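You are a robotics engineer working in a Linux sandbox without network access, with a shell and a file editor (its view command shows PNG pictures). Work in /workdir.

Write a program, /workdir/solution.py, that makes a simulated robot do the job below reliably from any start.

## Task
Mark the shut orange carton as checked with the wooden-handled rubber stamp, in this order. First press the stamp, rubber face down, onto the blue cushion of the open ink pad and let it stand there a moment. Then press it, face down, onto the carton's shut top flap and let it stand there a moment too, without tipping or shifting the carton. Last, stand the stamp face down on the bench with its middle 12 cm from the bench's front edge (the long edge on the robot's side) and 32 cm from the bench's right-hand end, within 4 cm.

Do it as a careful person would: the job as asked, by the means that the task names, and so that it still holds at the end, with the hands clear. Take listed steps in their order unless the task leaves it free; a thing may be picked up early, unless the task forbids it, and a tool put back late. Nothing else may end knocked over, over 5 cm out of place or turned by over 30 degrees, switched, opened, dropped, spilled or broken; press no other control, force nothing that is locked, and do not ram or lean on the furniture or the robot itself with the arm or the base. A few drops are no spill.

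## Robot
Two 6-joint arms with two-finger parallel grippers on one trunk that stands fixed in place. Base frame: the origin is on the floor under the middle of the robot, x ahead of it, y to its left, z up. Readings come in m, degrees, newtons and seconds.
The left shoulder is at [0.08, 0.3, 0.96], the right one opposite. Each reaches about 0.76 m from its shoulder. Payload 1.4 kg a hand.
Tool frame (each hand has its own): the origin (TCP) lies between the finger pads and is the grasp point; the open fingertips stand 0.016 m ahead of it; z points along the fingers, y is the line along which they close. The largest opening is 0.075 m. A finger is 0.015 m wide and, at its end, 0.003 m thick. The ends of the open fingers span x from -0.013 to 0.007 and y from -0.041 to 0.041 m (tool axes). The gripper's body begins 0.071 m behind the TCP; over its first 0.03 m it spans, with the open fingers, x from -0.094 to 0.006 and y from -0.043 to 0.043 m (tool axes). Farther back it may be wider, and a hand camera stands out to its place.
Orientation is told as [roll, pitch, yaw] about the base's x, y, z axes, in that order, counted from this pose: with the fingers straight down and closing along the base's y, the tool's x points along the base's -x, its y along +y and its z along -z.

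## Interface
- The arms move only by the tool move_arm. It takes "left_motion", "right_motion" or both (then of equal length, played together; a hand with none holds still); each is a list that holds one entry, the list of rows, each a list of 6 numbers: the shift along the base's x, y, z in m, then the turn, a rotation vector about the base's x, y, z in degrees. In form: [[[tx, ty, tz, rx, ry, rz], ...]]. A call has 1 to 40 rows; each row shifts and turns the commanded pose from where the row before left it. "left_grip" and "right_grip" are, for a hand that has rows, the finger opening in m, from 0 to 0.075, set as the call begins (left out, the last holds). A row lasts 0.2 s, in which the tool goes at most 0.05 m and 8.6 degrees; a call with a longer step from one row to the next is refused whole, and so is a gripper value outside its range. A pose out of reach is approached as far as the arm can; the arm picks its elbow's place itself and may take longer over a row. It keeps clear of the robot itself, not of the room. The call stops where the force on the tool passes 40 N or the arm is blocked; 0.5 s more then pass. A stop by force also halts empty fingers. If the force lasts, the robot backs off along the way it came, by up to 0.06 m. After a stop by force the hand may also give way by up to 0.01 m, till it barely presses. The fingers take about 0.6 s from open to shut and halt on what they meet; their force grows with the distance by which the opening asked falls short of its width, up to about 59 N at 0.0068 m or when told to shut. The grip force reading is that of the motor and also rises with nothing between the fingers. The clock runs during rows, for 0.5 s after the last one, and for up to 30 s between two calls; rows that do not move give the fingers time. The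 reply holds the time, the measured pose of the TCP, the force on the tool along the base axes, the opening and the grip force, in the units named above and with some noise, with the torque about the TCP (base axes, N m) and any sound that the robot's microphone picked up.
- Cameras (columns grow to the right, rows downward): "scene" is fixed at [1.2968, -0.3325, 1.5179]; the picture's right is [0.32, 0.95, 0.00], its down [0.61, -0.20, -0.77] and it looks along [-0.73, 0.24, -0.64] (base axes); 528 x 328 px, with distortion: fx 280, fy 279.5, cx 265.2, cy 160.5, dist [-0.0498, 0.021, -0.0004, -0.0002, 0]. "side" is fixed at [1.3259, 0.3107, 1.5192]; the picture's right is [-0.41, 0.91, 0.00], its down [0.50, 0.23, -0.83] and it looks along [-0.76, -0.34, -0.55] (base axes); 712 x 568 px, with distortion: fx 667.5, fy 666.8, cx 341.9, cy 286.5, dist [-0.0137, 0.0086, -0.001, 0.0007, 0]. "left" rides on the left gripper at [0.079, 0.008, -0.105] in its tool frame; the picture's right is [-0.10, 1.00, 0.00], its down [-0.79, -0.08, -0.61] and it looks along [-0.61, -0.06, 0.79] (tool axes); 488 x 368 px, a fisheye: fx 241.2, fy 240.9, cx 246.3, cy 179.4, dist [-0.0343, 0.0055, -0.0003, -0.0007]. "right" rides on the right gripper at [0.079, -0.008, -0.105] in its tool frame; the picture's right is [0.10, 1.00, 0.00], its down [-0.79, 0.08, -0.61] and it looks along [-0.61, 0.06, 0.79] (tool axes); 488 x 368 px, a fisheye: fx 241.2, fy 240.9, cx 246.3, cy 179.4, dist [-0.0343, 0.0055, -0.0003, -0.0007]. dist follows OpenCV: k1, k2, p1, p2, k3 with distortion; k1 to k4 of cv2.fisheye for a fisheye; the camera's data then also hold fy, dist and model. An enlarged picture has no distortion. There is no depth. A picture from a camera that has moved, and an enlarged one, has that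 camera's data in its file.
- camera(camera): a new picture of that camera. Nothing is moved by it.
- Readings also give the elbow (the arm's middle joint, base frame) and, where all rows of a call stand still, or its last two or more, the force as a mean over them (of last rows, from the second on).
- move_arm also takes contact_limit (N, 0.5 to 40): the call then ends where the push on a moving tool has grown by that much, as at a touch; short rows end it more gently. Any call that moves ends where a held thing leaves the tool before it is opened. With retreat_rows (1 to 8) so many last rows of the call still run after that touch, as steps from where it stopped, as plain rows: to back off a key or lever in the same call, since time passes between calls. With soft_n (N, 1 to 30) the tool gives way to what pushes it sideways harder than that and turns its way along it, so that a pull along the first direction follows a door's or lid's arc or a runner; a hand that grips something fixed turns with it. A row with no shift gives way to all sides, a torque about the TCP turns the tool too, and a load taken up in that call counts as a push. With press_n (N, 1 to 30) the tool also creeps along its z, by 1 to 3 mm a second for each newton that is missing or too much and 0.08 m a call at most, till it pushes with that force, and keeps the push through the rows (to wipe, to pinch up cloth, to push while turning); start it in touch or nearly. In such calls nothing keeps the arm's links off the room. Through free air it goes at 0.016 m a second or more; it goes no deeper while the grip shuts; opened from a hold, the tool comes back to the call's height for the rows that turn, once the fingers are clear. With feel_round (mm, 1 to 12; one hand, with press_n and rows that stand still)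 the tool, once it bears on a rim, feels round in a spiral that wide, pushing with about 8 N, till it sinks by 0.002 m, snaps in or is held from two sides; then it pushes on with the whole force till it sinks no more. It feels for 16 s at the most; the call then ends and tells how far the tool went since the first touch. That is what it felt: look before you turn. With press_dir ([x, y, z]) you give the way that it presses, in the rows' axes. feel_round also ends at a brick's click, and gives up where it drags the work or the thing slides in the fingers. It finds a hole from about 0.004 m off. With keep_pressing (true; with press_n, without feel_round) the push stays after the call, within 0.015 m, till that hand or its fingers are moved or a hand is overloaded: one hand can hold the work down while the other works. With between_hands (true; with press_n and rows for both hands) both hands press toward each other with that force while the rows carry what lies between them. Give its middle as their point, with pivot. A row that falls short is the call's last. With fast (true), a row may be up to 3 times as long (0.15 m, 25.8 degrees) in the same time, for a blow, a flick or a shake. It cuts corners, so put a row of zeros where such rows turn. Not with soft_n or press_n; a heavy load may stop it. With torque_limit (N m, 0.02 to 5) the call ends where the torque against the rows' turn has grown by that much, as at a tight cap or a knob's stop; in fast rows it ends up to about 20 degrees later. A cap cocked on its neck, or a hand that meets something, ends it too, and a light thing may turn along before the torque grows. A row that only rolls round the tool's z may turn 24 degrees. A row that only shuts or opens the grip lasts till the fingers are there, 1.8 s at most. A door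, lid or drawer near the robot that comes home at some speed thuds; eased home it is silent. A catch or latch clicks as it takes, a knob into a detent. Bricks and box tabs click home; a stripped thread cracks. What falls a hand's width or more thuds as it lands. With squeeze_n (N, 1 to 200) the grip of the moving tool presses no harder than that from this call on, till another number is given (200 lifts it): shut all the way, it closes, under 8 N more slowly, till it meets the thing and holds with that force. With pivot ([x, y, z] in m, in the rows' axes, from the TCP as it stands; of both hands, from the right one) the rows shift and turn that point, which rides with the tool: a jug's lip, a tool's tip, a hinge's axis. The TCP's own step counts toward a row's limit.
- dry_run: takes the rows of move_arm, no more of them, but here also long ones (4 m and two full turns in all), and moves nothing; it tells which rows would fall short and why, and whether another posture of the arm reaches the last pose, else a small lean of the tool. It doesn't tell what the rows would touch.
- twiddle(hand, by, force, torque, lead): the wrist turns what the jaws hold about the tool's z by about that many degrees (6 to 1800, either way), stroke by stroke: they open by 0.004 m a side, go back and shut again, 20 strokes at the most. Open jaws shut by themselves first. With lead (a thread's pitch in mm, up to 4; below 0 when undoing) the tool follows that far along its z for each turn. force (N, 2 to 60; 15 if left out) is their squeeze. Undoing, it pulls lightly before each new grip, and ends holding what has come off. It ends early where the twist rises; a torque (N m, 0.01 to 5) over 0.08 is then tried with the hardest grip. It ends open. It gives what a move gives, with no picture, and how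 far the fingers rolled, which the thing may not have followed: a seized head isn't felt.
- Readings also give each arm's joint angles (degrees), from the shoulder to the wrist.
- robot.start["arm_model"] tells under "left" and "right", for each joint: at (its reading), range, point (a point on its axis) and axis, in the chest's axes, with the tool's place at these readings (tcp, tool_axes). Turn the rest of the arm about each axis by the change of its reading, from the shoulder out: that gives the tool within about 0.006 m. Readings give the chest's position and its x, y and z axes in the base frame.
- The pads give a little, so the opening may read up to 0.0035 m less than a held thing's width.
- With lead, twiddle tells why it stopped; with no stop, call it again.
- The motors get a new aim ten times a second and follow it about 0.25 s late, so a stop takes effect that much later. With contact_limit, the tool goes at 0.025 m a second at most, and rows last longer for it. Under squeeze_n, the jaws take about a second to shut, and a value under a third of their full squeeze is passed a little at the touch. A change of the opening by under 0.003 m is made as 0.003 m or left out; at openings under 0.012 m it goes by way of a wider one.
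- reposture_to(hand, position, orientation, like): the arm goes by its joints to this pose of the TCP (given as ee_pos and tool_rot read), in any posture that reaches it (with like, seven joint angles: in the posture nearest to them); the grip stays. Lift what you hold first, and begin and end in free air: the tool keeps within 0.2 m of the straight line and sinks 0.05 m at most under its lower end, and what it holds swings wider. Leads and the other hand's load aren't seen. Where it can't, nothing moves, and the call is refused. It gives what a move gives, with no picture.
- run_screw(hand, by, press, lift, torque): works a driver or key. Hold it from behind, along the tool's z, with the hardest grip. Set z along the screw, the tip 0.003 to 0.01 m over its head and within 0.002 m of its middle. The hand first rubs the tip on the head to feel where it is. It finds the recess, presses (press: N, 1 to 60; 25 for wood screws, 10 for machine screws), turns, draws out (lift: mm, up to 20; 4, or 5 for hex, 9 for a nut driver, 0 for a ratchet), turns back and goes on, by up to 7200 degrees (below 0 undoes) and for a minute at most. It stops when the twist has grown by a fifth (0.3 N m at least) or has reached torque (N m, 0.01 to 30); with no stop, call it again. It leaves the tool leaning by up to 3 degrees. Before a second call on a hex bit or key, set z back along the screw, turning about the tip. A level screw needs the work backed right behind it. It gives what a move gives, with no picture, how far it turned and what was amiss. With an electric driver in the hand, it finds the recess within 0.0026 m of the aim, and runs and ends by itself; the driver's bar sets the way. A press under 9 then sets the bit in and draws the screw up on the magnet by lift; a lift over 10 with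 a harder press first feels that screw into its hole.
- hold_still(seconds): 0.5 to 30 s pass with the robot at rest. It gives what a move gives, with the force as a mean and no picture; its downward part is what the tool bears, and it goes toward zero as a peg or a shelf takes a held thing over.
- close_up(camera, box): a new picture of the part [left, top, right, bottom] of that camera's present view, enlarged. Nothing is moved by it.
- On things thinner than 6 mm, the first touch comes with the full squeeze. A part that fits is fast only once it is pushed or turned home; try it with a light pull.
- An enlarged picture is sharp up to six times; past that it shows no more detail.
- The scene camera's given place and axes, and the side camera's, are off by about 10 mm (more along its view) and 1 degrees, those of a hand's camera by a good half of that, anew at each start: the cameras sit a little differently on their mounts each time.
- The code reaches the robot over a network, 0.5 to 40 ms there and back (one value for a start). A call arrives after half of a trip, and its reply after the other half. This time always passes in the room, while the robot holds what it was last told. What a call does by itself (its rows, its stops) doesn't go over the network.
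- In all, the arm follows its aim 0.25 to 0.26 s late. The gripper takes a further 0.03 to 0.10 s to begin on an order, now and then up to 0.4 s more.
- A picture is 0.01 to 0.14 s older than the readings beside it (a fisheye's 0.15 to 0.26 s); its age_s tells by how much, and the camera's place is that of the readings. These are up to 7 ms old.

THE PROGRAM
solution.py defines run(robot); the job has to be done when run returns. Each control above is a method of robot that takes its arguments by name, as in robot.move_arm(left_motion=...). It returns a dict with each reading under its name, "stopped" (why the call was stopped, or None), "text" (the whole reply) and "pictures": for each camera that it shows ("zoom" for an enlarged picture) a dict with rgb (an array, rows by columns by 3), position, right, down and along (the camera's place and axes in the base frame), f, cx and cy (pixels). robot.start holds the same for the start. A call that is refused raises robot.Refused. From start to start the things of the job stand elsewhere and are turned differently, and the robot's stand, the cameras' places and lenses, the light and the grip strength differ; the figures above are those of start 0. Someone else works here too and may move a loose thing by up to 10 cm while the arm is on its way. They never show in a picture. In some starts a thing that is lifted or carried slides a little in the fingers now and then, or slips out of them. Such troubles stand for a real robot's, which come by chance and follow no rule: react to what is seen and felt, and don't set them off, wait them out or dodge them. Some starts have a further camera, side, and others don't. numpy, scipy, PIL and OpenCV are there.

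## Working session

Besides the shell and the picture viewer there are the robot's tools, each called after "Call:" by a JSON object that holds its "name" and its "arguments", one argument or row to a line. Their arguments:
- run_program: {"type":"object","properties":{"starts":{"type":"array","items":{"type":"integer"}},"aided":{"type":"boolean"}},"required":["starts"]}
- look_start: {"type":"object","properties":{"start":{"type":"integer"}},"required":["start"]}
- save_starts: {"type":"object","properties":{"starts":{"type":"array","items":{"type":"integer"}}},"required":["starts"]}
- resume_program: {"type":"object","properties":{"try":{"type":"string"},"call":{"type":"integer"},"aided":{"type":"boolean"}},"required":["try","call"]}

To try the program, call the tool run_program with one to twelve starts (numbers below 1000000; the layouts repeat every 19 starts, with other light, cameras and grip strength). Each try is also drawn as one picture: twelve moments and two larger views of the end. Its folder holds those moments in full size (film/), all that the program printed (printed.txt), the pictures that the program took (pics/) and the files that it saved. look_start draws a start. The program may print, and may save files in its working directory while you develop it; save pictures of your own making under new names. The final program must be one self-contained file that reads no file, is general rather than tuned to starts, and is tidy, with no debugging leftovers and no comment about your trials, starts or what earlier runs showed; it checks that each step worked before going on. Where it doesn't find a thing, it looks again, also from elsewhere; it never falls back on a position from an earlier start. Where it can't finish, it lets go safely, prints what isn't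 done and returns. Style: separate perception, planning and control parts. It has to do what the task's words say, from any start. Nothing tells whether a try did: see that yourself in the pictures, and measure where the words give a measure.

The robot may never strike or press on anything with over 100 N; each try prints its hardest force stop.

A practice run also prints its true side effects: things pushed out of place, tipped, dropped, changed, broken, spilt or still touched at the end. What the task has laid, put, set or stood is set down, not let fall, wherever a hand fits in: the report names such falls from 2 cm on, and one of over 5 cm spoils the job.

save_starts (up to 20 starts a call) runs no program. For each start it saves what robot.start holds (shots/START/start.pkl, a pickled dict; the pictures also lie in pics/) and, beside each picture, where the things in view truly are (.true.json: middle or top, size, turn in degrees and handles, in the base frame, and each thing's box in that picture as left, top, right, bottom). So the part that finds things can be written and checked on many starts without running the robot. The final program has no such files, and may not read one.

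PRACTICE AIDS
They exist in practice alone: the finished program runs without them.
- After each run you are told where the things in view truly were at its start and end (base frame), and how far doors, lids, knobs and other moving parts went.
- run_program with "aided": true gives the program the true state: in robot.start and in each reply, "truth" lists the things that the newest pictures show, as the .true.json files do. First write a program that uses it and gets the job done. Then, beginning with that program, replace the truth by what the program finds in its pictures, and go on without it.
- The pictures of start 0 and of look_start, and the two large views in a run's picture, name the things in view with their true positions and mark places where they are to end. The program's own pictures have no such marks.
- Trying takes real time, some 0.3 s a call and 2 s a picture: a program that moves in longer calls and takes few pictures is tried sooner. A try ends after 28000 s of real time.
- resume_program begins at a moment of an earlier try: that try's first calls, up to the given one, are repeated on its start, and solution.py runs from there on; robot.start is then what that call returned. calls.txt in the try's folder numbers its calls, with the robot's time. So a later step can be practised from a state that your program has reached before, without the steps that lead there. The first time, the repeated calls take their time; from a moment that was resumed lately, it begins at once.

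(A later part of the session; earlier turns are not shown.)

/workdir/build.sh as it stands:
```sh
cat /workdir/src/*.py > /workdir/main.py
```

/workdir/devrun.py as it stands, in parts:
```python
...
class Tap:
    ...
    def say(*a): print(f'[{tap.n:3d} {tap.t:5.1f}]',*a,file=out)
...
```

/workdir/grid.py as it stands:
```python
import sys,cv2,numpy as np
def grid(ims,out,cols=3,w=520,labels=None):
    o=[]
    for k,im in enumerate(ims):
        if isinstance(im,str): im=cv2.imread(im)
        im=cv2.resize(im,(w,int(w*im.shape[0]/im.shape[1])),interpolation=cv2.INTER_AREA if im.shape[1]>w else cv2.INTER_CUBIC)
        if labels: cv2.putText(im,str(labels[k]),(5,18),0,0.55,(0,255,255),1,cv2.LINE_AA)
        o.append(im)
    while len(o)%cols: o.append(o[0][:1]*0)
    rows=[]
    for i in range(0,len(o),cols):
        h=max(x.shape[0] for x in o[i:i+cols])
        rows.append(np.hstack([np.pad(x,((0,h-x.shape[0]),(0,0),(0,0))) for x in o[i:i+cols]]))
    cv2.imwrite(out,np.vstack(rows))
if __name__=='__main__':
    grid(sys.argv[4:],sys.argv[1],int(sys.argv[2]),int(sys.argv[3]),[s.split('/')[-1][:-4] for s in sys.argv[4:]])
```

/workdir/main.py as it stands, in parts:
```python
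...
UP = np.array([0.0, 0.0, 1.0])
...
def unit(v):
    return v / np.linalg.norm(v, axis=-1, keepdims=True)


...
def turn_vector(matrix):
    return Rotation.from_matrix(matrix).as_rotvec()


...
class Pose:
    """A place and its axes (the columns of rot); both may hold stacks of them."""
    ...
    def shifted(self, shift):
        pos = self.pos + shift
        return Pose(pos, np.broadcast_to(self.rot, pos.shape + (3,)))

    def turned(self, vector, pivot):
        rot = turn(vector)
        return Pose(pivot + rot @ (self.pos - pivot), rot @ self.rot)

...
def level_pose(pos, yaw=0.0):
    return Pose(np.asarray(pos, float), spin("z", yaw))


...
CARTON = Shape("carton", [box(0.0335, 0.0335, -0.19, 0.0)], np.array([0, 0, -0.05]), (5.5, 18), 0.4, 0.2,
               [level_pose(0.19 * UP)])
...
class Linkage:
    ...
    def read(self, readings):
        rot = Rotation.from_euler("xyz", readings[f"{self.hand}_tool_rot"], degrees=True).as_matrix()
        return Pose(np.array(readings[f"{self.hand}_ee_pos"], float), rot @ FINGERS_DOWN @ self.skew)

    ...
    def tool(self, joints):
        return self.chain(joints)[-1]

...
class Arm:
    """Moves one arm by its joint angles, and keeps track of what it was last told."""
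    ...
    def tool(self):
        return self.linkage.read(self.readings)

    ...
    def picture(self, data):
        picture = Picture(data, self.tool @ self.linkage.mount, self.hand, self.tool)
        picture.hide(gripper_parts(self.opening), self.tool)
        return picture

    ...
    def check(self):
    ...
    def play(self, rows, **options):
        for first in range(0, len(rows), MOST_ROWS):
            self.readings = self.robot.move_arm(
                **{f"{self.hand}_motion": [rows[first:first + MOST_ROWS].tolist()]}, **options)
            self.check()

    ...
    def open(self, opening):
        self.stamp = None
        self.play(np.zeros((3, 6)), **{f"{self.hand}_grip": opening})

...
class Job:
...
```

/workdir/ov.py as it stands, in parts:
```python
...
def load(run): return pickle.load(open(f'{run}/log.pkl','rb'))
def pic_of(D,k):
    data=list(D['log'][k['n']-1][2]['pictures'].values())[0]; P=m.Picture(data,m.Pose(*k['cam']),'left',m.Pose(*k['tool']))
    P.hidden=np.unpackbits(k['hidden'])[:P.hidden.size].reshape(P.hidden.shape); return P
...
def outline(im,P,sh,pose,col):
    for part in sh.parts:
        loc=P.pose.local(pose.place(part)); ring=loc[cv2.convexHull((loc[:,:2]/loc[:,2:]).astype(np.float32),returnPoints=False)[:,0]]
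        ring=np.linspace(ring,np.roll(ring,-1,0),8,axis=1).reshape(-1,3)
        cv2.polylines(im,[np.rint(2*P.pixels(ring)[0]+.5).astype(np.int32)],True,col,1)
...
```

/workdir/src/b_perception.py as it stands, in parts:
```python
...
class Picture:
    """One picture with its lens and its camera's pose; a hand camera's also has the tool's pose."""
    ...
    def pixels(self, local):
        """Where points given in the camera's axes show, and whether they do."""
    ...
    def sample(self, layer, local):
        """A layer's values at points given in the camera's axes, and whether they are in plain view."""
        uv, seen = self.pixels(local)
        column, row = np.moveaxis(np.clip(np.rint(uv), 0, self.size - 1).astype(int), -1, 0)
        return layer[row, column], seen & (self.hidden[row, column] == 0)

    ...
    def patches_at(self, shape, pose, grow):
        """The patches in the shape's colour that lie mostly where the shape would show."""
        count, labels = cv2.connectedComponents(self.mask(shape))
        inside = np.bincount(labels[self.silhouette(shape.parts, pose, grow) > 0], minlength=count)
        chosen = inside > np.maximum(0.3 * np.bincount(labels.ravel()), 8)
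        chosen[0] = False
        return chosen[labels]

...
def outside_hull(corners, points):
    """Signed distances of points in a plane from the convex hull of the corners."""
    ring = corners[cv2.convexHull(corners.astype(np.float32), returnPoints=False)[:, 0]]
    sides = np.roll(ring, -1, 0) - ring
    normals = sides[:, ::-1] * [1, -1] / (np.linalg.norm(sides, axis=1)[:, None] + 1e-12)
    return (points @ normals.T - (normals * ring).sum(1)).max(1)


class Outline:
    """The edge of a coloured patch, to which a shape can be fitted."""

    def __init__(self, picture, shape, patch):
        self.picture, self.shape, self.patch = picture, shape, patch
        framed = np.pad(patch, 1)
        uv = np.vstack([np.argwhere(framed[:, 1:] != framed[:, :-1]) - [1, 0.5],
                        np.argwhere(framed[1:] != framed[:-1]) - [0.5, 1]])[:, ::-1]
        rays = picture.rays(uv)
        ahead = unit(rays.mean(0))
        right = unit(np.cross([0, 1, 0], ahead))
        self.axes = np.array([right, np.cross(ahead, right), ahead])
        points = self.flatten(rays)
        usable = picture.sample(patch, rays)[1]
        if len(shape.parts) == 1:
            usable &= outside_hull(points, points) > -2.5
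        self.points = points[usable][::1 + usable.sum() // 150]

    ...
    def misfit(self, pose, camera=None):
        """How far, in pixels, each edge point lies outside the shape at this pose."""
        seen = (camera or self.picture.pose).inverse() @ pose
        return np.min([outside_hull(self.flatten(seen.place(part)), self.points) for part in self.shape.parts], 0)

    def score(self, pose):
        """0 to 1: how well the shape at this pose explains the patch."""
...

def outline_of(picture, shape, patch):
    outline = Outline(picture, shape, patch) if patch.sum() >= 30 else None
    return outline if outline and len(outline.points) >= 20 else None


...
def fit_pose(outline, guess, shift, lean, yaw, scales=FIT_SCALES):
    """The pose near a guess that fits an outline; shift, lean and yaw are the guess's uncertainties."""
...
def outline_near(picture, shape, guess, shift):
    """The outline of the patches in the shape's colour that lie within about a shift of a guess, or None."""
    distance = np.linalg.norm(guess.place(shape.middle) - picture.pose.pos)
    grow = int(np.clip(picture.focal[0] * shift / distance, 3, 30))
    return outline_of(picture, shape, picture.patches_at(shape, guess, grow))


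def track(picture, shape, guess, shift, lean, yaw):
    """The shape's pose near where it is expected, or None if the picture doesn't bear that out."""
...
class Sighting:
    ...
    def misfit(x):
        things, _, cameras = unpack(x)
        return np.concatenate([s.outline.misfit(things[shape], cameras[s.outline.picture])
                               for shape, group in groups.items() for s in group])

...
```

Call:
{"name": "run_program", "arguments": {
  "starts": [45,55,56],
  "aided": true
}}

```text
start 45: the program ran to its end; ended at 199 s after 118 calls; force stops 0; side effects: none; picture: runs/016_start45/film.png
truly, at the start (base frame, m): rubber stamp middle [0.485, 0.216, 0.799], turned -101.0 degrees; ink pad top [0.625, 0.012, 0.774], turned 172.0 degrees; carton flap middle [0.497, -0.16, 0.95], turned to -0.0 degrees (shut 0.0, open 150.0); packing bench top [0.66, 0.0, 0.76], turned -90.0 degrees; fan carton middle [0.5, -0.16, 0.855], turned -90.0 degrees; trim strip middle [0.665, 0.24, 0.801], turned 0.0 degrees; trim strip middle [0.665, 0.415, 0.801], turned 0.0 degrees; finished hand fan middle [0.676, 0.24, 0.783], turned 0.0 degrees; finished hand fan middle [0.676, 0.415, 0.783], turned 0.0 degrees; batch card middle [0.67, -0.17, 0.76], turned -90.0 degrees; fan head middle [0.764, 0.24, 0.788], turned to 0.0 degrees (shut 0.0, open 80.0); ink pad middle [0.62, -0.024, 0.768], turned 172.0 degrees; fan impeller middle [0.765, 0.408, 0.788], turned to 0.0 degrees (shut 0.0, open 360.0); fan head middle [0.764, 0.415, 0.788], turned to 0.0 degrees (shut 0.0, open 80.0); battery cell middle [0.805, 0.345, 0.792], turned -90.0 degrees; battery cell middle [0.832, 0.338, 0.792], turned -90.0 degrees
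truly, at the end (base frame, m): rubber stamp middle [0.426, 0.006, 0.799], turned -178.0 degrees; ink pad top [0.625, 0.012, 0.774], turned 172.0 degrees; carton flap middle [0.497, -0.16, 0.95], turned to -0.0 degrees (shut 0.0, open 150.0); packing bench top [0.66, 0.0, 0.76], turned -90.0 degrees; fan carton middle [0.5, -0.16, 0.855], turned -90.0 degrees
truly, parts that move: carton flap turns from 0 (shut) to 150 (open) degrees: -0 at the start, -0 to -0 on the way, -0 at the end; fan head turns from 0 (shut) to 80 (open) degrees: 0 at the start, 0 to 0 on the way, 0 at the end; fan impeller turns from 0 (shut) to 360 (open) degrees: 0 at the start, 0 to 0 on the way, 0 at the end; fan head turns from 0 (shut) to 80 (open) degrees: 0 at the start, 0 to 0 on the way, 0 at the end; fan head turns from 0 (shut) to 80 (open) degrees: 0 at the start, 0 to 0 on the way, 0 at the end; top pedestal drawer slides from 0 (shut) to 455 (open) mm: 0 at the start, 0 to 0 on the way, 0 at the end
[118] The carton is stamped, and the stamp stands at its place.
[118] END t 198.3 cpu 26.8

start 55: the program ran to its end; ended at 186 s after 112 calls; force stops 0; side effects: none; picture: runs/016_start55/film.png
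truly, at the start (base frame, m): rubber stamp middle [0.612, 0.191, 0.799], turned -164.0 degrees; ink pad top [0.592, 0.045, 0.774], turned -145.0 degrees; carton flap middle [0.447, -0.16, 0.95], turned to -0.0 degrees (shut 0.0, open 150.0); packing bench top [0.61, 0.0, 0.76], turned -90.0 degrees; fan carton middle [0.45, -0.16, 0.855], turned -90.0 degrees; trim strip middle [0.615, 0.24, 0.801], turned 0.0 degrees; trim strip middle [0.615, 0.415, 0.801], turned 0.0 degrees; finished hand fan middle [0.626, 0.24, 0.783], turned 0.0 degrees; finished hand fan middle [0.626, 0.415, 0.783], turned 0.0 degrees; batch card middle [0.62, -0.17, 0.76], turned -90.0 degrees; fan head middle [0.714, 0.24, 0.788], turned to 0.0 degrees (shut 0.0, open 80.0); fan impeller middle [0.715, 0.408, 0.788], turned to 0.0 degrees (shut 0.0, open 360.0); fan head middle [0.714, 0.415, 0.788], turned to 0.0 degrees (shut 0.0, open 80.0); ink pad middle [0.613, 0.015, 0.768], turned -145.0 degrees; battery cell middle [0.755, 0.345, 0.792], turned -90.0 degrees; battery cell middle [0.782, 0.338, 0.792], turned -90.0 degrees
truly, at the end (base frame, m): rubber stamp middle [0.383, 0.01, 0.799], turned 173.0 degrees; ink pad top [0.592, 0.045, 0.774], turned -145.0 degrees; carton flap middle [0.448, -0.16, 0.95], turned to -0.0 degrees (shut 0.0, open 150.0); packing bench top [0.61, 0.0, 0.76], turned -90.0 degrees; fan carton middle [0.45, -0.16, 0.855], turned -90.0 degrees; trim strip middle [0.615, 0.415, 0.801], turned 0.0 degrees
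truly, parts that move: carton flap turns from 0 (shut) to 150 (open) degrees: -0 at the start, -0 to -0 on the way, -0 at the end; fan head turns from 0 (shut) to 80 (open) degrees: 0 at the start, 0 to 0 on the way, 0 at the end; fan impeller turns from 0 (shut) to 360 (open) degrees: 0 at the start, 0 to 0 on the way, 0 at the end; fan head turns from 0 (shut) to 80 (open) degrees: 0 at the start, 0 to 0 on the way, 0 at the end; fan head turns from 0 (shut) to 80 (open) degrees: 0 at the start, 0 to 0 on the way, 0 at the end; fan button slides from 0 (shut) to 1 (open) mm: -0 at the start, -0 to -0 on the way, -0 at the end
[112] The carton is stamped, and the stamp stands at its place.
[112] END t 186.3 cpu 25.8

start 56: the program ran to its end; ended at 236 s after 137 calls; force stops 0; side effects: none; picture: runs/016_start56/film.png
truly, at the start (base frame, m): rubber stamp middle [0.595, 0.178, 0.799], turned 75.0 degrees; ink pad top [0.628, -0.027, 0.774], turned 89.0 degrees; carton flap middle [0.447, -0.16, 0.95], turned to -0.0 degrees (shut 0.0, open 150.0); packing bench top [0.61, 0.0, 0.76], turned -90.0 degrees; fan carton middle [0.45, -0.16, 0.855], turned -90.0 degrees; trim strip middle [0.615, 0.24, 0.801], turned 0.0 degrees; finished hand fan middle [0.626, 0.24, 0.783], turned 0.0 degrees; trim strip middle [0.615, 0.415, 0.801], turned 0.0 degrees; finished hand fan middle [0.626, 0.415, 0.783], turned 0.0 degrees; batch card middle [0.62, -0.17, 0.76], turned -90.0 degrees; fan head middle [0.714, 0.24, 0.788], turned to 0.0 degrees (shut 0.0, open 80.0); fan head middle [0.714, 0.415, 0.788], turned to 0.0 degrees (shut 0.0, open 80.0); ink pad middle [0.592, -0.026, 0.768], turned 89.0 degrees; battery cell middle [0.755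, 0.345, 0.792], turned -90.0 degrees; battery cell middle [0.782, 0.338, 0.792], turned -90.0 degrees; handle shell middle [0.765, 0.425, 0.766], turned -86.0 degrees
truly, at the end (base frame, m): rubber stamp middle [0.38, 0.007, 0.799], turned 70.0 degrees; ink pad top [0.628, -0.027, 0.774], turned 89.0 degrees; carton flap middle [0.447, -0.16, 0.95], turned to -0.0 degrees (shut 0.0, open 150.0); packing bench top [0.61, 0.0, 0.76], turned -90.0 degrees; fan carton middle [0.45, -0.16, 0.855], turned -90.0 degrees; trim strip middle [0.615, 0.415, 0.801], turned 0.0 degrees
truly, parts that move: carton flap turns from 0 (shut) to 150 (open) degrees: -0 at the start, -0 to -0 on the way, -0 at the end; fan head turns from 0 (shut) to 80 (open) degrees: 0 at the start, 0 to 0 on the way, 0 at the end; fan head turns from 0 (shut) to 80 (open) degrees: 0 at the start, 0 to 0 on the way, 0 at the end; fan head turns from 0 (shut) to 80 (open) degrees: 0 at the start, 0 to 0 on the way, 0 at the end; fan button slides from 0 (shut) to 1 (open) mm: -0 at the start, -0 to -0 on the way, -0 at the end; top pedestal drawer slides from 0 (shut) to 455 (open) mm: 0 at the start, 0 to 0 on the way, 0 at the end
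[71] Setback: the carton isn't where it was.
[137] The carton is stamped, and the stamp stands at its place.
[137] END t 235.9 cpu 43.3
```

```bash
cd /workdir && python summ.py runs/016_*; grep -h "glance\|devfail" runs/016_*/trace.txt | tr '\n' ';'; echo; grep -A12 "placing ('stamp the" runs/016_start56/trace.txt | cut -c1-220; python ov.py 016_start56:69,71 016_start55:71,73 2>&1 | tail -1; grep "track carton" runs/016_start{45,55}/trace.txt | cut -c1-200
```

```text
016_start45 min sc [0.73, 1.0, 0.91] none 0 few 0 mount 0 P[-4. -2.] C[3. 0.] B[-4.  6.] F ['8.26', '5.55'] bears TTFFT jumps [] [] True
016_start55 min sc [0.62, 1.0, 0.91] none 0 few 0 mount 0 P[-1.  2.] C[5. 0.] B[ 3. 10.] F ['8.69', '8.07'] bears TTFT jumps [] [] True
016_start56 min sc [0.57, 1.0, 0.76] none 1 few 0 mount 0 P[0. 0.] C[-1. -2.] B[0. 7.] F ['7.54', '9.78'] bears TTFT jumps [] [] True
[ 23  37.0]   glance False 10 1625;[ 35  60.0]   glance False 10 1625;[ 61 102.5]   glance False 12 1625;[ 23  36.6]   glance False 1 1217;[ 36  61.6]   glance False 5 1217;[ 60  98.6]   glance False 8 1217;[ 23  36.4]   glance False 4 1173;[ 37  66.7]   glance False 3 1173;[ 62 108.0]   glance False 2 1173;[ 85 142.5]   glance False 2 1173;
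[ 61 108.0] placing ('stamp the', array([ 45.2, -16.2,  94.9]), 'left tilt 45 q [49. 46. 45. 43. 89.  4.]', 2.4)
[ 62 108.0]   glance False 2 1173
[ 64 114.1]   track stamp d [0.7 0.  0. ] rot [ 0.9 -0.2  0.1] lean 1.4 sc 0.65 | vs truth [ 1.4 -6.2  4.7] yaw 0 truetilt 2 knob [-11.2  -0.9  -0.7]
[ 64 114.1]   track carton d [ 2.3 -9.6  3.2] rot [-0.5 -2.1  2.5] lean 2.1 sc 0.88 | vs truth [  7.3 -12.2   2.6] yaw -87 truetilt 0
[ 68 120.4]   track stamp d [-0.6  0.  -0.2] rot [-0.2  0.4  1.2] lean 1.4 sc 0.62 | vs truth [ 3.3 -5.3  8. ] yaw 1 truetilt 2 knob [-11.   -0.8  -0.7]
[ 68 120.4]   track carton d [-2.4  8.3 -5.8] rot [ 0.5 -0.1 -0.6] lean 0.5 sc 0.78 | vs truth [ 1.6 -2.4 -3.2] yaw -88 truetilt 0
[ 71 122.9]   track stamp d [-0.2  0.1 -0. ] rot [-0.   0.1  0.2] lean 0.6 sc 0.62 | vs truth [ 2.9 -3.7  6.1] yaw 2 truetilt 1 knob [-10.8  -0.8  -0.8]
[ 71 122.9]   track carton NONE 0.0
[ 71 122.9] Setback: the carton isn't where it was.
[ 84 142.5] survey h 0.7599 corner [ 262.5 -320.8] 0.0 {'ink pad': (array([628.2, -22.1]), 89, 0), 'carton': (array([ 449.6, -157.7]), 1, 0)} [array([-1.8,  1.5, -1.7]), array([-0.4,  0.6, -4.3])]
[ 84 142.5] placing ('stamp the', array([ 45. , -15.8,  95. ]), 'left tilt 46 q [50. 42. 52. 38. 92.  7.]', 1.8)
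[ 85 142.5]   glance False 2 1173
[ 87 149.5]   track stamp d [0.6 0.2 0.2] rot [ 0.3 -0.4 -1.1] lean 0.9 sc 0.66 | vs truth [ 1.3 -6.3  4. ] yaw 0 truetilt 0 knob [-11.   -0.9  -0.9]
[ 87 149.5]   track carton d [  2.8 -12.6   0.7] rot [ 0.5 -0.6  0.3] lean 0.8 sc 0.93 | vs truth [ 3.4 -9.5  0.6] yaw -89 truetilt 0
[ 89 153.7]   track stamp d [-0.4  0.1 -0.1] rot [-0.1  0.1  0.7] lean 0.3 sc 0.64 | vs truth [ 0.4 -5.2  4.4] yaw 1 truetilt 0 knob [-10.8  -0.9  -1. ]
[ 89 153.7]   track carton d [-1.7  5.1  5.7] rot [-0.3 -0.5 -0.1] lean 0.6 sc 0.76 | vs truth [ 1.5 -5.6  6.2] yaw -89 truetilt 0
[ 95 162.1]   bears True from [ 451.1 -165.2  957.5] lean 0.4 moved [ 0.2 -0.3 -2.6] [3.5, -4.6, 7.0]
[ 97 166.4]   wait F [2.04, -3.02, 9.78] tcp [ 446.1 -161.  1007.6] w 0.0294
[100 172.5]   wait F [-3.45, 3.72, -1.67] tcp [ 446.1 -159.7 1009.1] w 0.0515
[101 172.5]   track stamp d [-1.   1.  -0.1] rot [ 0.5  0.3 -0. ] lean 0.6 sc 0.8 | vs truth [ 2.8 -3.6  4.6] yaw 1 truetilt 0 knob [-12.9  -1.5  -1. ]
[101 172.5] grasp ('left tilt 46 q [50. 48. 39. 46. 92.  7.]', 0.3)
[104 179.1]   shut 0.0298 35.1 knob in tool [-7.6 -0.1  1.8]
[106 181.0]   track stamp d [ 0.1 -0.5  2.1] rot [ 0.7  0.1 -1.6] lean 2.0 sc 0.63 | vs truth [ 2.8 -4.4  5.2] yaw -1 truetilt 1 knob [-8.2 -0.9  0.9]
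IndexError: list index out of range
runs/016_start45/trace.txt:[ 63 108.9]   track carton d [5.1 2.4 1.6] rot [-1.6  0.5 -4.6] lean 1.7 sc 0.94 | vs truth [10.4  1.  -1.1] yaw 86 truetilt 0
runs/016_start45/trace.txt:[ 65 112.5]   track carton d [ 2.5 -3.5 -2.5] rot [-2.7  1.1  2.8] lean 2.9 sc 0.91 | vs truth [12.  -4.4 -3.5] yaw 89 truetilt 0
runs/016_start55/trace.txt:[ 62 106.0]   track carton d [-1.1 -0.   7.1] rot [-0.6  0.2 -4.3] lean 0.7 sc 0.97 | vs truth [3.4 0.5 4. ] yaw 86 truetilt 0
runs/016_start55/trace.txt:[ 64 109.0]   track carton d [ 2.7 -3.4 -3.2] rot [0.2 0.9 5.7] lean 0.9 sc 0.91 | vs truth [ 5.  -1.7  0.8] yaw -88 truetilt 0
```

```bash
cd /workdir && python ov.py 016_start56:64,68,71,89
```

```text
(no output)
```

View /workdir/v/a.png

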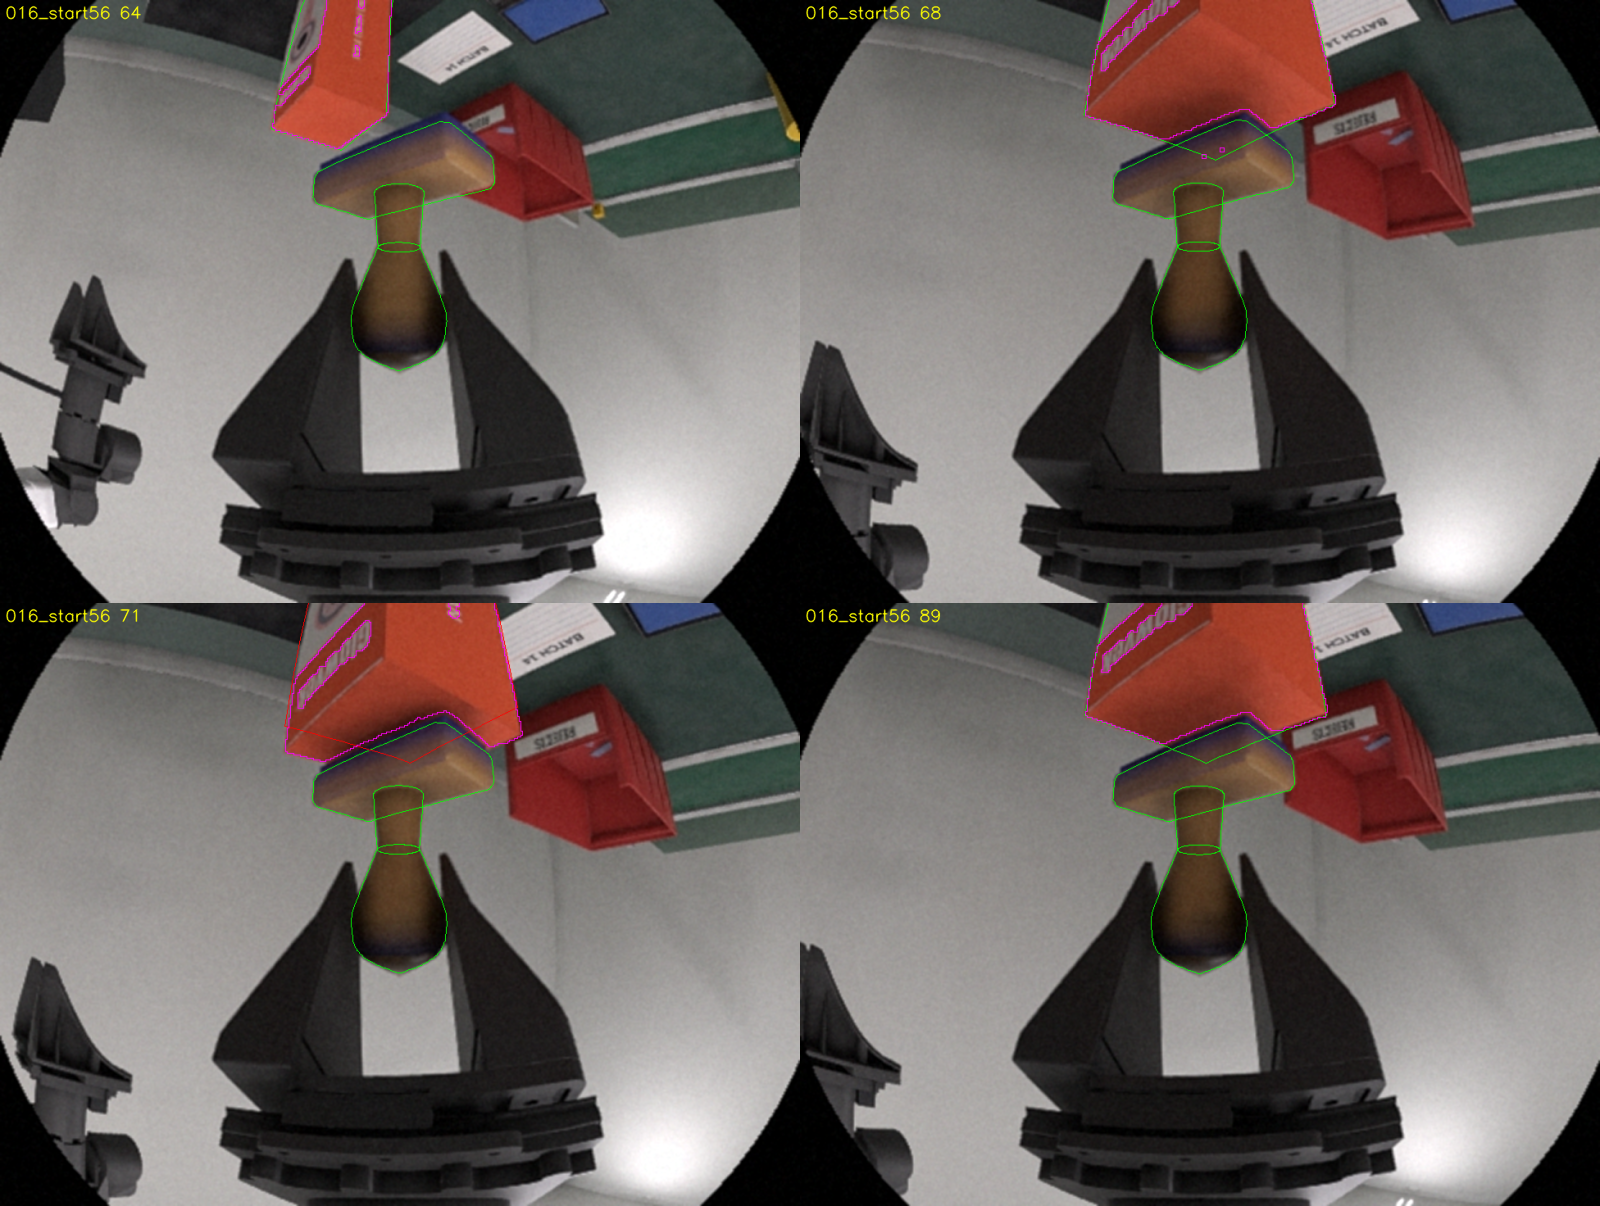

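```bash
cd /workdir && cat > tc.py <<'EOF'
import sys,numpy as np,cv2, main as m
from ov import load,pic_of,outline
from grid import grid
np.set_printoptions(precision=1,suppress=True,linewidth=190)
L=[]
for a in sys.argv[1:]:
    run,ns=a.split(':'); D=load('runs/'+run)
    for k in D['marks']:
        if k['shape']!='carton' or str(k['n']) not in ns.split(','): continue
        P=pic_of(D,k); g=m.Pose(*k['guess']); shift,lean,yaw=k['args']
        rough=m.outline_near(P,m.CARTON,g,shift)
        for scales in (m.FIT_SCALES[3:],m.FIT_SCALES):
            pose=m.fit_pose(rough,g,shift,lean,yaw,scales); o=m.outline_near(P,m.CARTON,pose,0)
            p2=m.fit_pose(o,pose,shift,lean/2,yaw,m.FIT_SCALES[5:])
            print(k['n'],1000*(p2.pos-g.pos),m.turn_vector(p2.rot@g.rot.T)/m.DEG,round(o.score(p2),2),len(o.points)); print(np.round(o.misfit(p2)).astype(int))
        im=cv2.resize(P.rgb[:,:,::-1],None,fx=2,fy=2); outline(im,P,m.CARTON,p2,(0,255,0))
        h=cv2.resize(P.hidden,None,fx=2,fy=2,interpolation=0)>0; im[h]=im[h]//2
        uv=P.pixels(np.c_[o.points/P.focal[0],np.ones(len(o.points))]@o.axes)[0]
        for u in uv: cv2.circle(im,tuple(np.rint(2*u+.5).astype(int)),1,(255,255,0),-1)
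        L.append(im[:300,250:750])
grid(L,'v/a.png',2,750,['']*len(L))
EOF
python tc.py 016_start56:68,71
```

```text
68 [-2.3  8.3 -5.8] [ 0.5  0.  -0.8] 0.77 142
[-15 -15 -14 -13 -13 -13 -12 -11 -11 -10  -9  -9  -8  -7  -6  -6  -5  -4  -3  -4  -3  -2  -1  -1   0   0   1   1   0   1   1   1   0   0   0   1   1   0   1   1   1   1   0   0   0   1   0
   0   0   0   0   1   0   0   0   0   0   0   0   0   0   0  -1  -1  -1  -1   0   0  -1   0   0   0   0   0   0   0  -1   0   0   0 -15 -14 -13 -12 -11   0  -9  -7  -7  -5   0  -3   0  -1
   0   1   0   0   0   1   0   0   0   0   1  -1   0   1   0   1   0   0   1   0  -1   0   1   0  -1   0   0   0  -1   0  -1   1   0  -2  -1   0  -1  -2   0   0   1   0   0   0   0   0   0
   0]
68 [-2.4  8.3 -5.8] [ 0.5 -0.1 -0.6] 0.78 142
[-15 -14 -14 -13 -12 -13 -12 -11 -11 -10  -9  -8  -8  -7  -6  -5  -5  -4  -3  -4  -3  -2  -1   0   0   0   1   1   0   1   1   1   0   0   0   1   1   0   1   1   1   1   0   0   0   1   0
   0   0   0   0   1   0   0   0   0   0   0   0   0   0   0  -1  -1  -1  -1   0  -1  -1   0   0   0   0   0   0   0  -1   0   0   0 -15 -14 -13 -12 -11   0  -9  -7  -7  -5   0  -3   0  -1
   0   1   0   0   0   1   0   0   0   0   1  -1   0   1   0   1   0   0   1   0  -1   0   1   0  -1   0   0   0  -1   0  -1   1   0  -2  -1   0  -1  -2   0   0   1   0   0   0   0   0   0
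   0]
71 [-2.9  0.5 14. ] [-0.9 -6.4  3.8] 0.48 142
[-21 -21 -20 -20 -19 -18 -18 -17 -17 -16 -16 -15 -14 -14 -13 -13 -12 -12 -12 -11 -11 -10  -9  -9  -8  -8  -7  -6  -6  -6  -5  -5  -4  -3  -3  -2  -2  -2  -1  -1   0   1   2   2   2   3   2
   2   3   2   2   2   1   1   2   2   1   1   1   0   0   1   1   0   0   0  -1  -1  -1   0  -1  -1  -1  -2  -2  -1  -1  -2  -2  -2  -2  -3  -2  -2  -2  -3  -3  -2   0   0   0 -21 -20 -19
 -18 -18 -16 -15 -14 -14 -12  -4 -11 -10  -9  -8  -4  -6  -5  -4  -3  -3  -2   0  -3   2  -2  -2   2   0   0   1   2   0  -2   1   0   0  -1   0   1  -2   0   1   0   0   0   0   0   0  -1
   0]
71 [-10.8   4.9  17.6] [ -0.9 -13.4   7.3] 0.42 142
[-11 -11 -11 -10 -10 -10  -9  -9  -8  -8  -8  -7  -7  -7  -6  -6  -5  -5  -6  -5  -5  -4  -4  -4  -3  -3  -2  -2  -2  -2  -2  -1  -1   0   0   1   1   1   1   1   2   2   3   3   3   3   3
   2   3   2   2   2   1   1   1   1   0   0  -1  -1  -2  -1  -1  -2  -2  -3  -3  -4  -4  -4  -4  -4  -5  -5  -6  -5  -6  -6  -7  -7  -7  -8  -6  -5  -4  -3  -2  -1   1   1   0 -11 -10 -10
  -9  -9  -8  -8  -7  -6  -6 -11  -5  -4  -4  -3  -9  -2  -1  -1   0  -7   1   2  -7   3  -6  -5   1  -1   0   1   2   0  -7   1   0   0  -2  -1   0  -2   1   1   1   1   0   0  -1   0  -1
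  -1]
```

View /workdir/v/a.png

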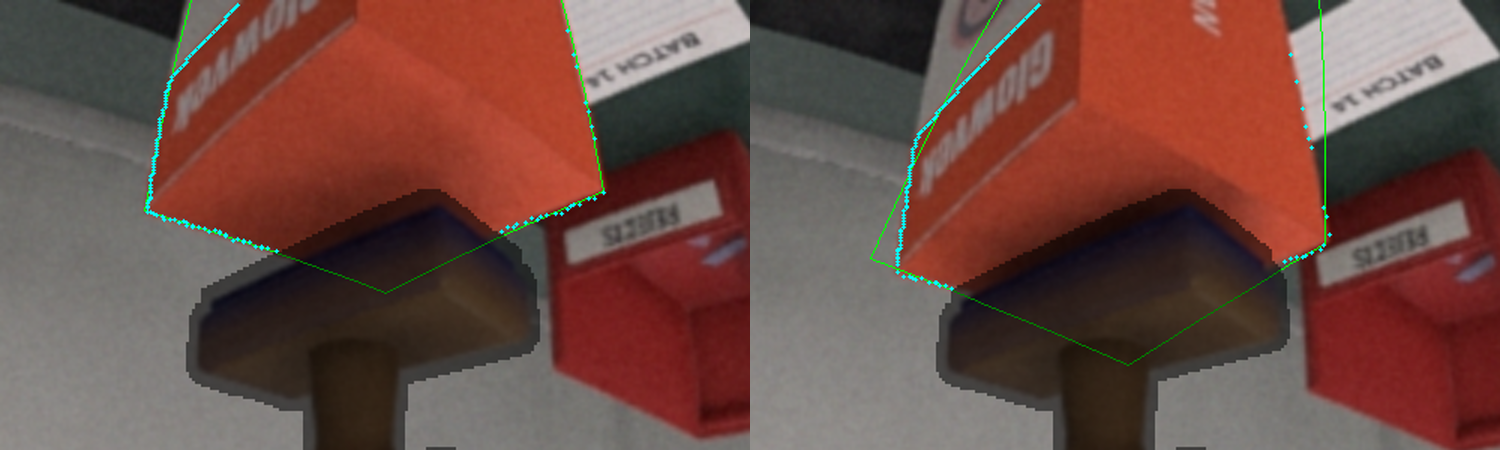

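```bash
cd /workdir && cat tre.py; python - <<'EOF'
def edit(p,pairs):
    s=open(p).read()
    for a,b in pairs:
        assert s.count(a)==1,(p,a,s.count(a))
        s=s.replace(a,b)
    open(p,'w').write(s)
open('ed.py','w').write('''def edit(p,pairs):
    s=open(p).read()
    for a,b in pairs:
        assert s.count(a)==1,(p,a,s.count(a))
        s=s.replace(a,b)
    open(p,'w').write(s)
''')
EOF
```

```text
"""re-track a logged look with the present code: tre.py run:n,n"""
import sys,numpy as np,cv2,main as m
from ov import *
L=[];lab=[]
for a in sys.argv[1:]:
    run,ns=a.split(':'); D=load('runs/'+run)
    for n in map(int,ns.split(',')):
        for k in D['marks']:
            if k['n']!=n or k['shape']=='stamp': continue
            P=pic_of(D,k); sh=SH[k['shape']]; g=m.Pose(*k['guess']); r=m.track(P,sh,g,*k['args'])
            im=cv2.resize(P.rgb[:,:,::-1],None,fx=2,fy=2,interpolation=cv2.INTER_CUBIC)
            e=cv2.resize(P.mask(sh),None,fx=2,fy=2,interpolation=0); e=(e-cv2.erode(e,np.ones((3,3),np.uint8)))>0; im[e]=(255,0,255)
            outline(im,P,sh,r or g,(0,255,0) if r else (0,0,255))
            o=m.outline_near(P,sh,r or g,0); print(n,r and 1000*(r.pos-g.pos),o.score(r or g))
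            L.append(im[:400,150:830]); lab.append(f'{run} {n}')
grid(L,'v/a.png',2,900,lab)
```

```bash
cd /workdir && cp main.py main_old.py && python - <<'EOF'
from ed import edit
edit('src/b_perception.py',[
('''    """The edge of a coloured patch, to which a shape can be fitted."""

    def __init__(self, picture, shape, patch):
''','''    """The edge of a coloured patch, to which a shape can be fitted.

    From close by, the carton's patch ends below at its label, so the edges that face down are left out.
    """

    def __init__(self, picture, shape, patch, close):
'''),
('''        if len(shape.parts) == 1:
            usable &= outside_hull(points, points) > -2.5
''','''        if close and shape is CARTON:
            inward = np.stack([picture.sample(ndimage.gaussian_filter(patch.astype(np.float32), 3, order), rays)[0]
                               for order in ((0, 1), (1, 0))], -1)
            upward = picture.pixels(rays + 0.01 * UP @ picture.pose.rot)[0] - uv
            usable &= (unit(inward + 1e-9) * unit(upward)).sum(1) < 0.3
            usable &= outside_hull(points, points) > -8
        elif len(shape.parts) == 1:
            usable &= outside_hull(points, points) > -2.5
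'''),
('''def outline_of(picture, shape, patch):
    outline = Outline(picture, shape, patch) if''','''def outline_of(picture, shape, patch, close=False):
    outline = Outline(picture, shape, patch, close) if'''),
('picture.patches_at(shape, guess, grow))','picture.patches_at(shape, guess, grow), close=True)'),
])
EOF
sh build.sh; cat > tcar.py <<'EOF'
import sys,glob,numpy as np,cv2, main as m, main_old as o, ov
from multiprocessing import Pool
np.set_printoptions(precision=0,suppress=True,linewidth=190)
def pic(M,D,k):
    data=list(D['log'][k['n']-1][2]['pictures'].values())[0]; P=M.Picture(data,M.Pose(*k['cam']),'left',M.Pose(*k['tool']))
    P.hidden=np.unpackbits(k['hidden'])[:P.hidden.size].reshape(P.hidden.shape); return P
def job(run):
    D=ov.load(run); out=[]; rng=np.random.default_rng(0)
    for k in D['marks']:
        if k['shape']!='carton' or k['n']>130: continue
        s=f"{run[5:]} {k['n']}"
        for M in (o,m):
            P=pic(M,D,k); g=M.Pose(*k['guess']); r=M.track(P,M.CARTON,g,*k['args'])
            if not r: s+=' | NONE'; continue
            sc=M.outline_near(P,M.CARTON,r,0).score(r); dev=[]
            for i in range(4):
                q=M.track(P,M.CARTON,M.level_pose(r.pos+rng.normal(size=3)*k['args'][0]*.8,r.yaw+rng.normal()*.07),*k['args'])
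                dev.append(1000*np.linalg.norm(q.pos-r.pos) if q else 99)
            s+=f" | {1000*(r.pos-g.pos)} {sc:.2f} {np.array(dev)}"
        out.append(s)
    return out
if __name__=='__main__':
    with Pool(2) as p: print('\n'.join(sum(p.map(job,sys.argv[1:]),[])))
EOF
OMP_NUM_THREADS=1 python tcar.py runs/01[346]*
```

```text
013_start22 57 | [ -2. -11.   2.] 1.00 [1. 5. 1. 0.] | [ -2. -13.   1.] 0.92 [0. 0. 0. 0.]
013_start22 59 | [-1.  2.  0.] 0.98 [0. 0. 0. 0.] | [-1.  2.  0.] 0.98 [0. 0. 0. 0.]
013_start24 64 | [ 6.  7. -9.] 0.81 [0. 0. 0. 0.] | [ 5.  4. -7.] 0.88 [0. 0. 0. 0.]
013_start24 66 | [-7. -6.  1.] 1.00 [0. 1. 0. 1.] | [-7. -6.  1.] 1.00 [0. 0. 0. 0.]
013_start24 68 | [ 1. -2.  0.] 0.99 [1. 1. 1. 1.] | [ 3. -4.  1.] 0.98 [0. 0. 0. 0.]
013_start25 59 | [ -1. -18.   7.] 1.00 [0. 0. 0. 5.] | [ -1. -18.   7.] 0.93 [0. 0. 0. 0.]
013_start25 61 | [-6. -1.  7.] 1.00 [3. 3. 3. 3.] | [-6. -1.  7.] 1.00 [1. 3. 0. 3.]
013_start25 64 | [-1. -2.  1.] 1.00 [0. 0. 0. 0.] | [-1. -2.  1.] 1.00 [0. 0. 0. 0.]
013_start28 89 | [-2.  0. -0.] 0.92 [0. 0. 0. 0.] | [-2.  0. -0.] 0.86 [0. 0. 0. 0.]
013_start28 91 | [ 1.  2. -1.] 0.99 [0. 0. 0. 0.] | [ 1.  2. -1.] 0.88 [0. 0. 0. 0.]
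013_start30 60 | [-1. -2.  2.] 0.91 [0. 0. 0. 0.] | [2. 0. 0.] 0.76 [0. 0. 0. 0.]
013_start30 62 | [-2.  2. -2.] 0.99 [0. 1. 1. 1.] | [ 1.  2. -3.] 0.94 [0. 0. 0. 0.]
013_start31 61 | [-5. -3.  0.] 0.66 [0. 0. 0. 0.] | [-6. -3.  0.] 1.00 [0. 0. 0. 0.]
013_start31 63 | [ 1.  4. -1.] 1.00 [0. 0. 0. 0.] | [ 1.  4. -1.] 0.94 [0. 0. 0. 0.]
014_start41 63 | [ -0. -16.  -2.] 0.99 [0. 0. 1. 2.] | [ -0. -16.  -3.] 0.94 [1. 0. 1. 1.]
014_start41 65 | [-3.  8.  5.] 0.79 [0. 0. 0. 0.] | [-3.  8.  5.] 0.79 [0. 0. 0. 0.]
014_start41 68 | [ 3.  1. -2.] 0.99 [0. 1. 0. 1.] | [ 2.  1. -2.] 0.94 [0. 1. 1. 0.]
014_start45 60 | [ 4. -8. -2.] 0.92 [0. 0. 1. 0.] | [ 4. -8. -2.] 0.73 [0. 0. 1. 0.]
014_start45 62 | [-2.  5.  3.] 0.88 [0. 0. 0. 0.] | [0. 5. 3.] 0.93 [0. 0. 0. 0.]
014_start48 57 | [-3. -2. 12.] 0.93 [0. 0. 0. 0.] | [-3. -2. 12.] 0.85 [0. 0. 0. 0.]
014_start48 59 | [ 6. -3. -4.] 0.90 [0. 0. 0. 0.] | [ 6. -3. -3.] 0.84 [0. 0. 0. 0.]
014_start51 89 | [-10.  -6.  12.] 0.93 [0. 0. 0. 0.] | [-9. -6. 12.] 0.88 [0. 0. 0. 0.]
014_start51 91 | [ 7. -4. -3.] 0.88 [0. 0. 0. 0.] | [ 7. -4. -3.] 0.83 [0. 0. 0. 0.]
014_start51 93 | [ 0.  0. -0.] 0.91 [0. 0. 0. 0.] | [ 2.  1. -0.] 0.90 [0. 0. 0. 0.]
014_start54 55 | [ 7. -6. -4.] 0.88 [0. 0. 0. 0.] | [ 8. -7. -5.] 0.70 [0. 0. 0. 0.]
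014_start54 57 | [-3.  3.  2.] 0.98 [0. 0. 0. 0.] | [-1.  4.  2.] 0.90 [0. 0. 0. 0.]
014_start55 87 | [-4.  2.  8.] 0.57 [0. 0. 0. 0.] | [-3.  2.  9.] 0.95 [0. 0. 0. 0.]
014_start55 89 | [ 7. -6. -3.] 0.96 [0. 0. 0. 0.] | [ 6. -6. -3.] 0.80 [0. 0. 0. 0.]
014_start55 91 | [ 1. -0. -0.] 0.95 [0. 0. 0. 0.] | [-0. -0.  0.] 0.85 [0. 0. 0. 0.]
014_start56 59 | [ 0. -9.  5.] 0.93 [0. 0. 0. 0.] | [-0. -9.  5.] 0.68 [0. 3. 1. 0.]
014_start56 61 | [-1.  2.  1.] 0.93 [0. 0. 0. 0.] | [-1.  3.  1.] 0.87 [0. 0. 0. 0.]
014_start57 58 | [  0. -17.  -2.] 1.00 [0. 0. 0. 0.] | [ -0. -15.  -1.] 0.99 [0. 0. 1. 1.]
014_start57 60 | [-2. 10.  2.] 0.66 [0. 0. 1. 0.] | [-0. 10.  1.] 0.84 [0. 0. 0. 0.]
014_start57 63 | [2. 2. 1.] 0.65 [0. 0. 0. 0.] | [1. 3. 1.] 0.68 [0. 0. 0. 0.]
016_start45 63 | [5. 2. 2.] 0.94 [0. 0. 0. 1.] | [5. 3. 2.] 0.77 [0. 1. 1. 1.]
016_start45 65 | [ 2. -3. -3.] 0.91 [0. 0. 0. 0.] | [ 3. -4. -2.] 0.88 [0. 0. 0. 0.]
016_start55 62 | [-1. -0.  7.] 0.97 [1. 1. 0. 1.] | [-3.  1.  8.] 0.85 [0. 0. 0. 0.]
016_start55 64 | [ 3. -3. -3.] 0.91 [0. 0. 0. 0.] | [ 2. -3. -3.] 0.79 [0. 0. 0. 0.]
016_start56 64 | [  2. -10.   3.] 0.88 [0. 0. 0. 0.] | [ 2. -8.  4.] 0.90 [0. 0. 0. 0.]
016_start56 68 | [-2.  8. -6.] 0.78 [0. 0. 0. 0.] | [-2.  8. -6.] 0.85 [0. 0. 0. 0.]
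016_start56 71 | NONE | [ 3. -1. 12.] 0.83 [0. 0. 0. 0.]
016_start56 87 | [  3. -13.   1.] 0.93 [0. 0. 0. 0.] | [  3. -13.   0.] 0.75 [0. 0. 0. 0.]
016_start56 89 | [-2.  5.  6.] 0.76 [0. 0. 0. 0.] | [-1.  6.  6.] 0.89 [0. 0. 0. 0.]
```

```bash
cd /workdir && python - <<'EOF'
from ed import edit
edit('src/b_perception.py',[("usable &= outside_hull(points, points) > -8","usable &= outside_hull(points, points) > -4.5")])
EOF
sh build.sh; OMP_NUM_THREADS=1 python tcar.py runs/01[346]* | awk -F'|' '{print $3}' | sed 's/.*\] \([01]\.[0-9]*\) /\1 /' | sort | tr '\n' ' '
```

```text
0.79 [0. 0. 0. 0.] 0.83 [0. 0. 0. 0.] 0.84 [0. 0. 0. 0.] 0.85 [0. 0. 0. 0.] 0.87 [0. 0. 0. 0.] 0.87 [0. 0. 0. 0.] 0.88 [0. 0. 0. 0.] 0.91 [0. 0. 0. 0.] 0.92 [0. 0. 0. 0.] 0.93 [0. 0. 0. 0.] 0.93 [0. 0. 0. 0.] 0.94 [0. 0. 0. 0.] 0.94 [0. 0. 0. 0.] 0.94 [0. 0. 0. 0.] 0.94 [0. 0. 0. 0.] 0.94 [0. 0. 0. 0.] 0.94 [0. 1. 1. 0.] 0.94 [0. 1. 1. 1.] 0.95 [0. 0. 0. 0.] 0.95 [2. 2. 3. 1.] 0.96 [0. 0. 0. 0.] 0.96 [0. 0. 0. 0.] 0.96 [0. 0. 0. 0.] 0.96 [0. 0. 0. 0.] 0.96 [0. 0. 0. 0.] 0.97 [0. 0. 0. 0.] 0.97 [0. 0. 0. 0.] 0.97 [0. 0. 0. 0.] 0.97 [1. 0. 1. 1.] 0.98 [0. 0. 0. 0.] 0.98 [0. 0. 0. 0.] 0.98 [0. 0. 0. 0.] 0.98 [0. 0. 0. 0.] 0.99 [0. 0. 0. 0.] 0.99 [0. 0. 0. 0.] 0.99 [0. 0. 0. 0.] 1.00 [0. 0. 0. 0.] 1.00 [0. 0. 0. 0.] 1.00 [0. 0. 0. 0.] 1.00 [0. 0. 0. 0.] 1.00 [0. 0. 0. 0.] 1.00 [0. 0. 0. 0.] 1.00 [1. 3. 0. 3.] 
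```

```bash
cd /workdir && cat > hooks.py <<'EOF'
"""Development only: injected troubles, to practise the recoveries."""
import pickle,glob,json,numpy as np, main as m
def things(start):
    t=start['truth']; return t.get('things',[]) if isinstance(t,dict) else t
def layout(start):
    key=[t['centre'] for t in things(start) if t['name']=='rubber stamp'][0]
    return int(np.argmin([np.linalg.norm(np.array(k)-key) for k in json.load(open('/workdir/layouts.json'))]))
def drop(when,share):
    """let the stamp fall in the n-th travel with it"""
    def hook(job,tap,say):
        travel=m.Job.travel; play=m.Arm.play; st=dict(n=0,armed=False)
        def t(j,arm,goal):
            if arm.stamp is not None:
                st['n']+=1; st['armed']=st['n']==when
            travel(j,arm,goal)
        def p(a,rows,**o):
            if st['armed']:
                st['armed']=False; k=max(1,int(len(rows)*share)); play(a,rows[:k],**o)
                say('DROP from',np.round((a.tool@a.stamp).pos,3))
                a.robot.move_arm(**{a.hand+'_motion':[[[0]*6]*3],a.hand+'_grip':.06})
                a.readings=a.robot.move_arm(**{a.hand+'_motion':[[[0]*6]*6],a.hand+'_grip':0.0})
                a.aim,a.aim_is_exact=a.joints,False; a.check()
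            else: play(a,rows,**o)
        m.Job.travel=t; m.Arm.play=p
    return hook
def misbelieve(shifts):
    """after the first survey, believe things to be elsewhere"""
    def hook(job,tap,say):
        survey=m.Job.survey; st=dict(n=0)
        def s(j):
            r=survey(j); st['n']+=1
            if st['n']==1:
                for shape,(dx,dy,yaw) in shifts.items():
                    p=j.scene.things[shape]; j.scene.things[shape]=p.turned(yaw*m.DEG*m.UP,p.pos).shifted([dx,dy,0])
            return r
        m.Job.survey=s
    return hook
def by_layout(table):
    def hook(job,tap,say):
        h=table.get(layout(tap.start))
        if h: h(job,tap,say)
    return hook
EOF
python - <<'EOF'
import json,glob
out=[]
for i in range(19):
    f=sorted(glob.glob(f'/workdir/shots/{i}/pics/*scene*.true.json')+glob.glob(f'/workdir/shots/{i}/*scene*.true.json'))[0]
    t=json.load(open(f)); t=t.get('things',[]) if isinstance(t,dict) else t
    s=[x['centre'] for x in t if x['name']=='rubber stamp'][0]; p=[x['top'] for x in t if x['name']=='ink pad' and 'top' in x][0]; b=[x['top'] for x in t if x['name']=='packing bench'][0]
    out.append(s); print(i,s[:2],p[:2],b[0],end=' | ')
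json.dump(out,open('/workdir/layouts.json','w'))
EOF
cat > solution.py <<'EOF'
import sys; sys.path.insert(0,'/workdir')
import devrun, hooks, main as m
def run(robot):
    devrun.run(robot, hook=hooks.by_layout({3:hooks.drop(1,.1), 7:hooks.drop(1,.6), 9:hooks.drop(2,.4), 12:hooks.drop(3,.7)}))
EOF
```

```text
0 [0.396, 0.196] [0.606, 0.03] 0.61 | 1 [0.543, 0.223] [0.647, 0.022] 0.66 | 2 [0.449, 0.188] [0.668, 0.036] 0.66 | 3 [0.587, 0.186] [0.511, 0.006] 0.61 | 4 [0.329, 0.178] [0.7, -0.049] 0.61 | 5 [0.535, 0.061] [0.719, -0.038] 0.66 | 6 [0.555, 0.186] [0.76, 0.111] 0.71 | 7 [0.485, 0.216] [0.625, 0.012] 0.66 | 8 [0.42, 0.024] [0.576, 0.123] 0.61 | 9 [0.466, 0.218] [0.642, 0.034] 0.71 | 10 [0.487, 0.192] [0.546, -0.019] 0.61 | 11 [0.523, -0.013] [0.71, -0.063] 0.71 | 12 [0.515, 0.198] [0.638, -0.035] 0.71 | 13 [0.516, 0.205] [0.67, 0.066] 0.66 | 14 [0.465, 0.075] [0.665, 0.006] 0.66 | 15 [0.495, 0.258] [0.542, 0.018] 0.66 | 16 [0.513, 0.177] [0.516, 0.088] 0.61 | 17 [0.612, 0.191] [0.592, 0.045] 0.61 | 18 [0.595, 0.178] [0.628, -0.027] 0.61 | 
```

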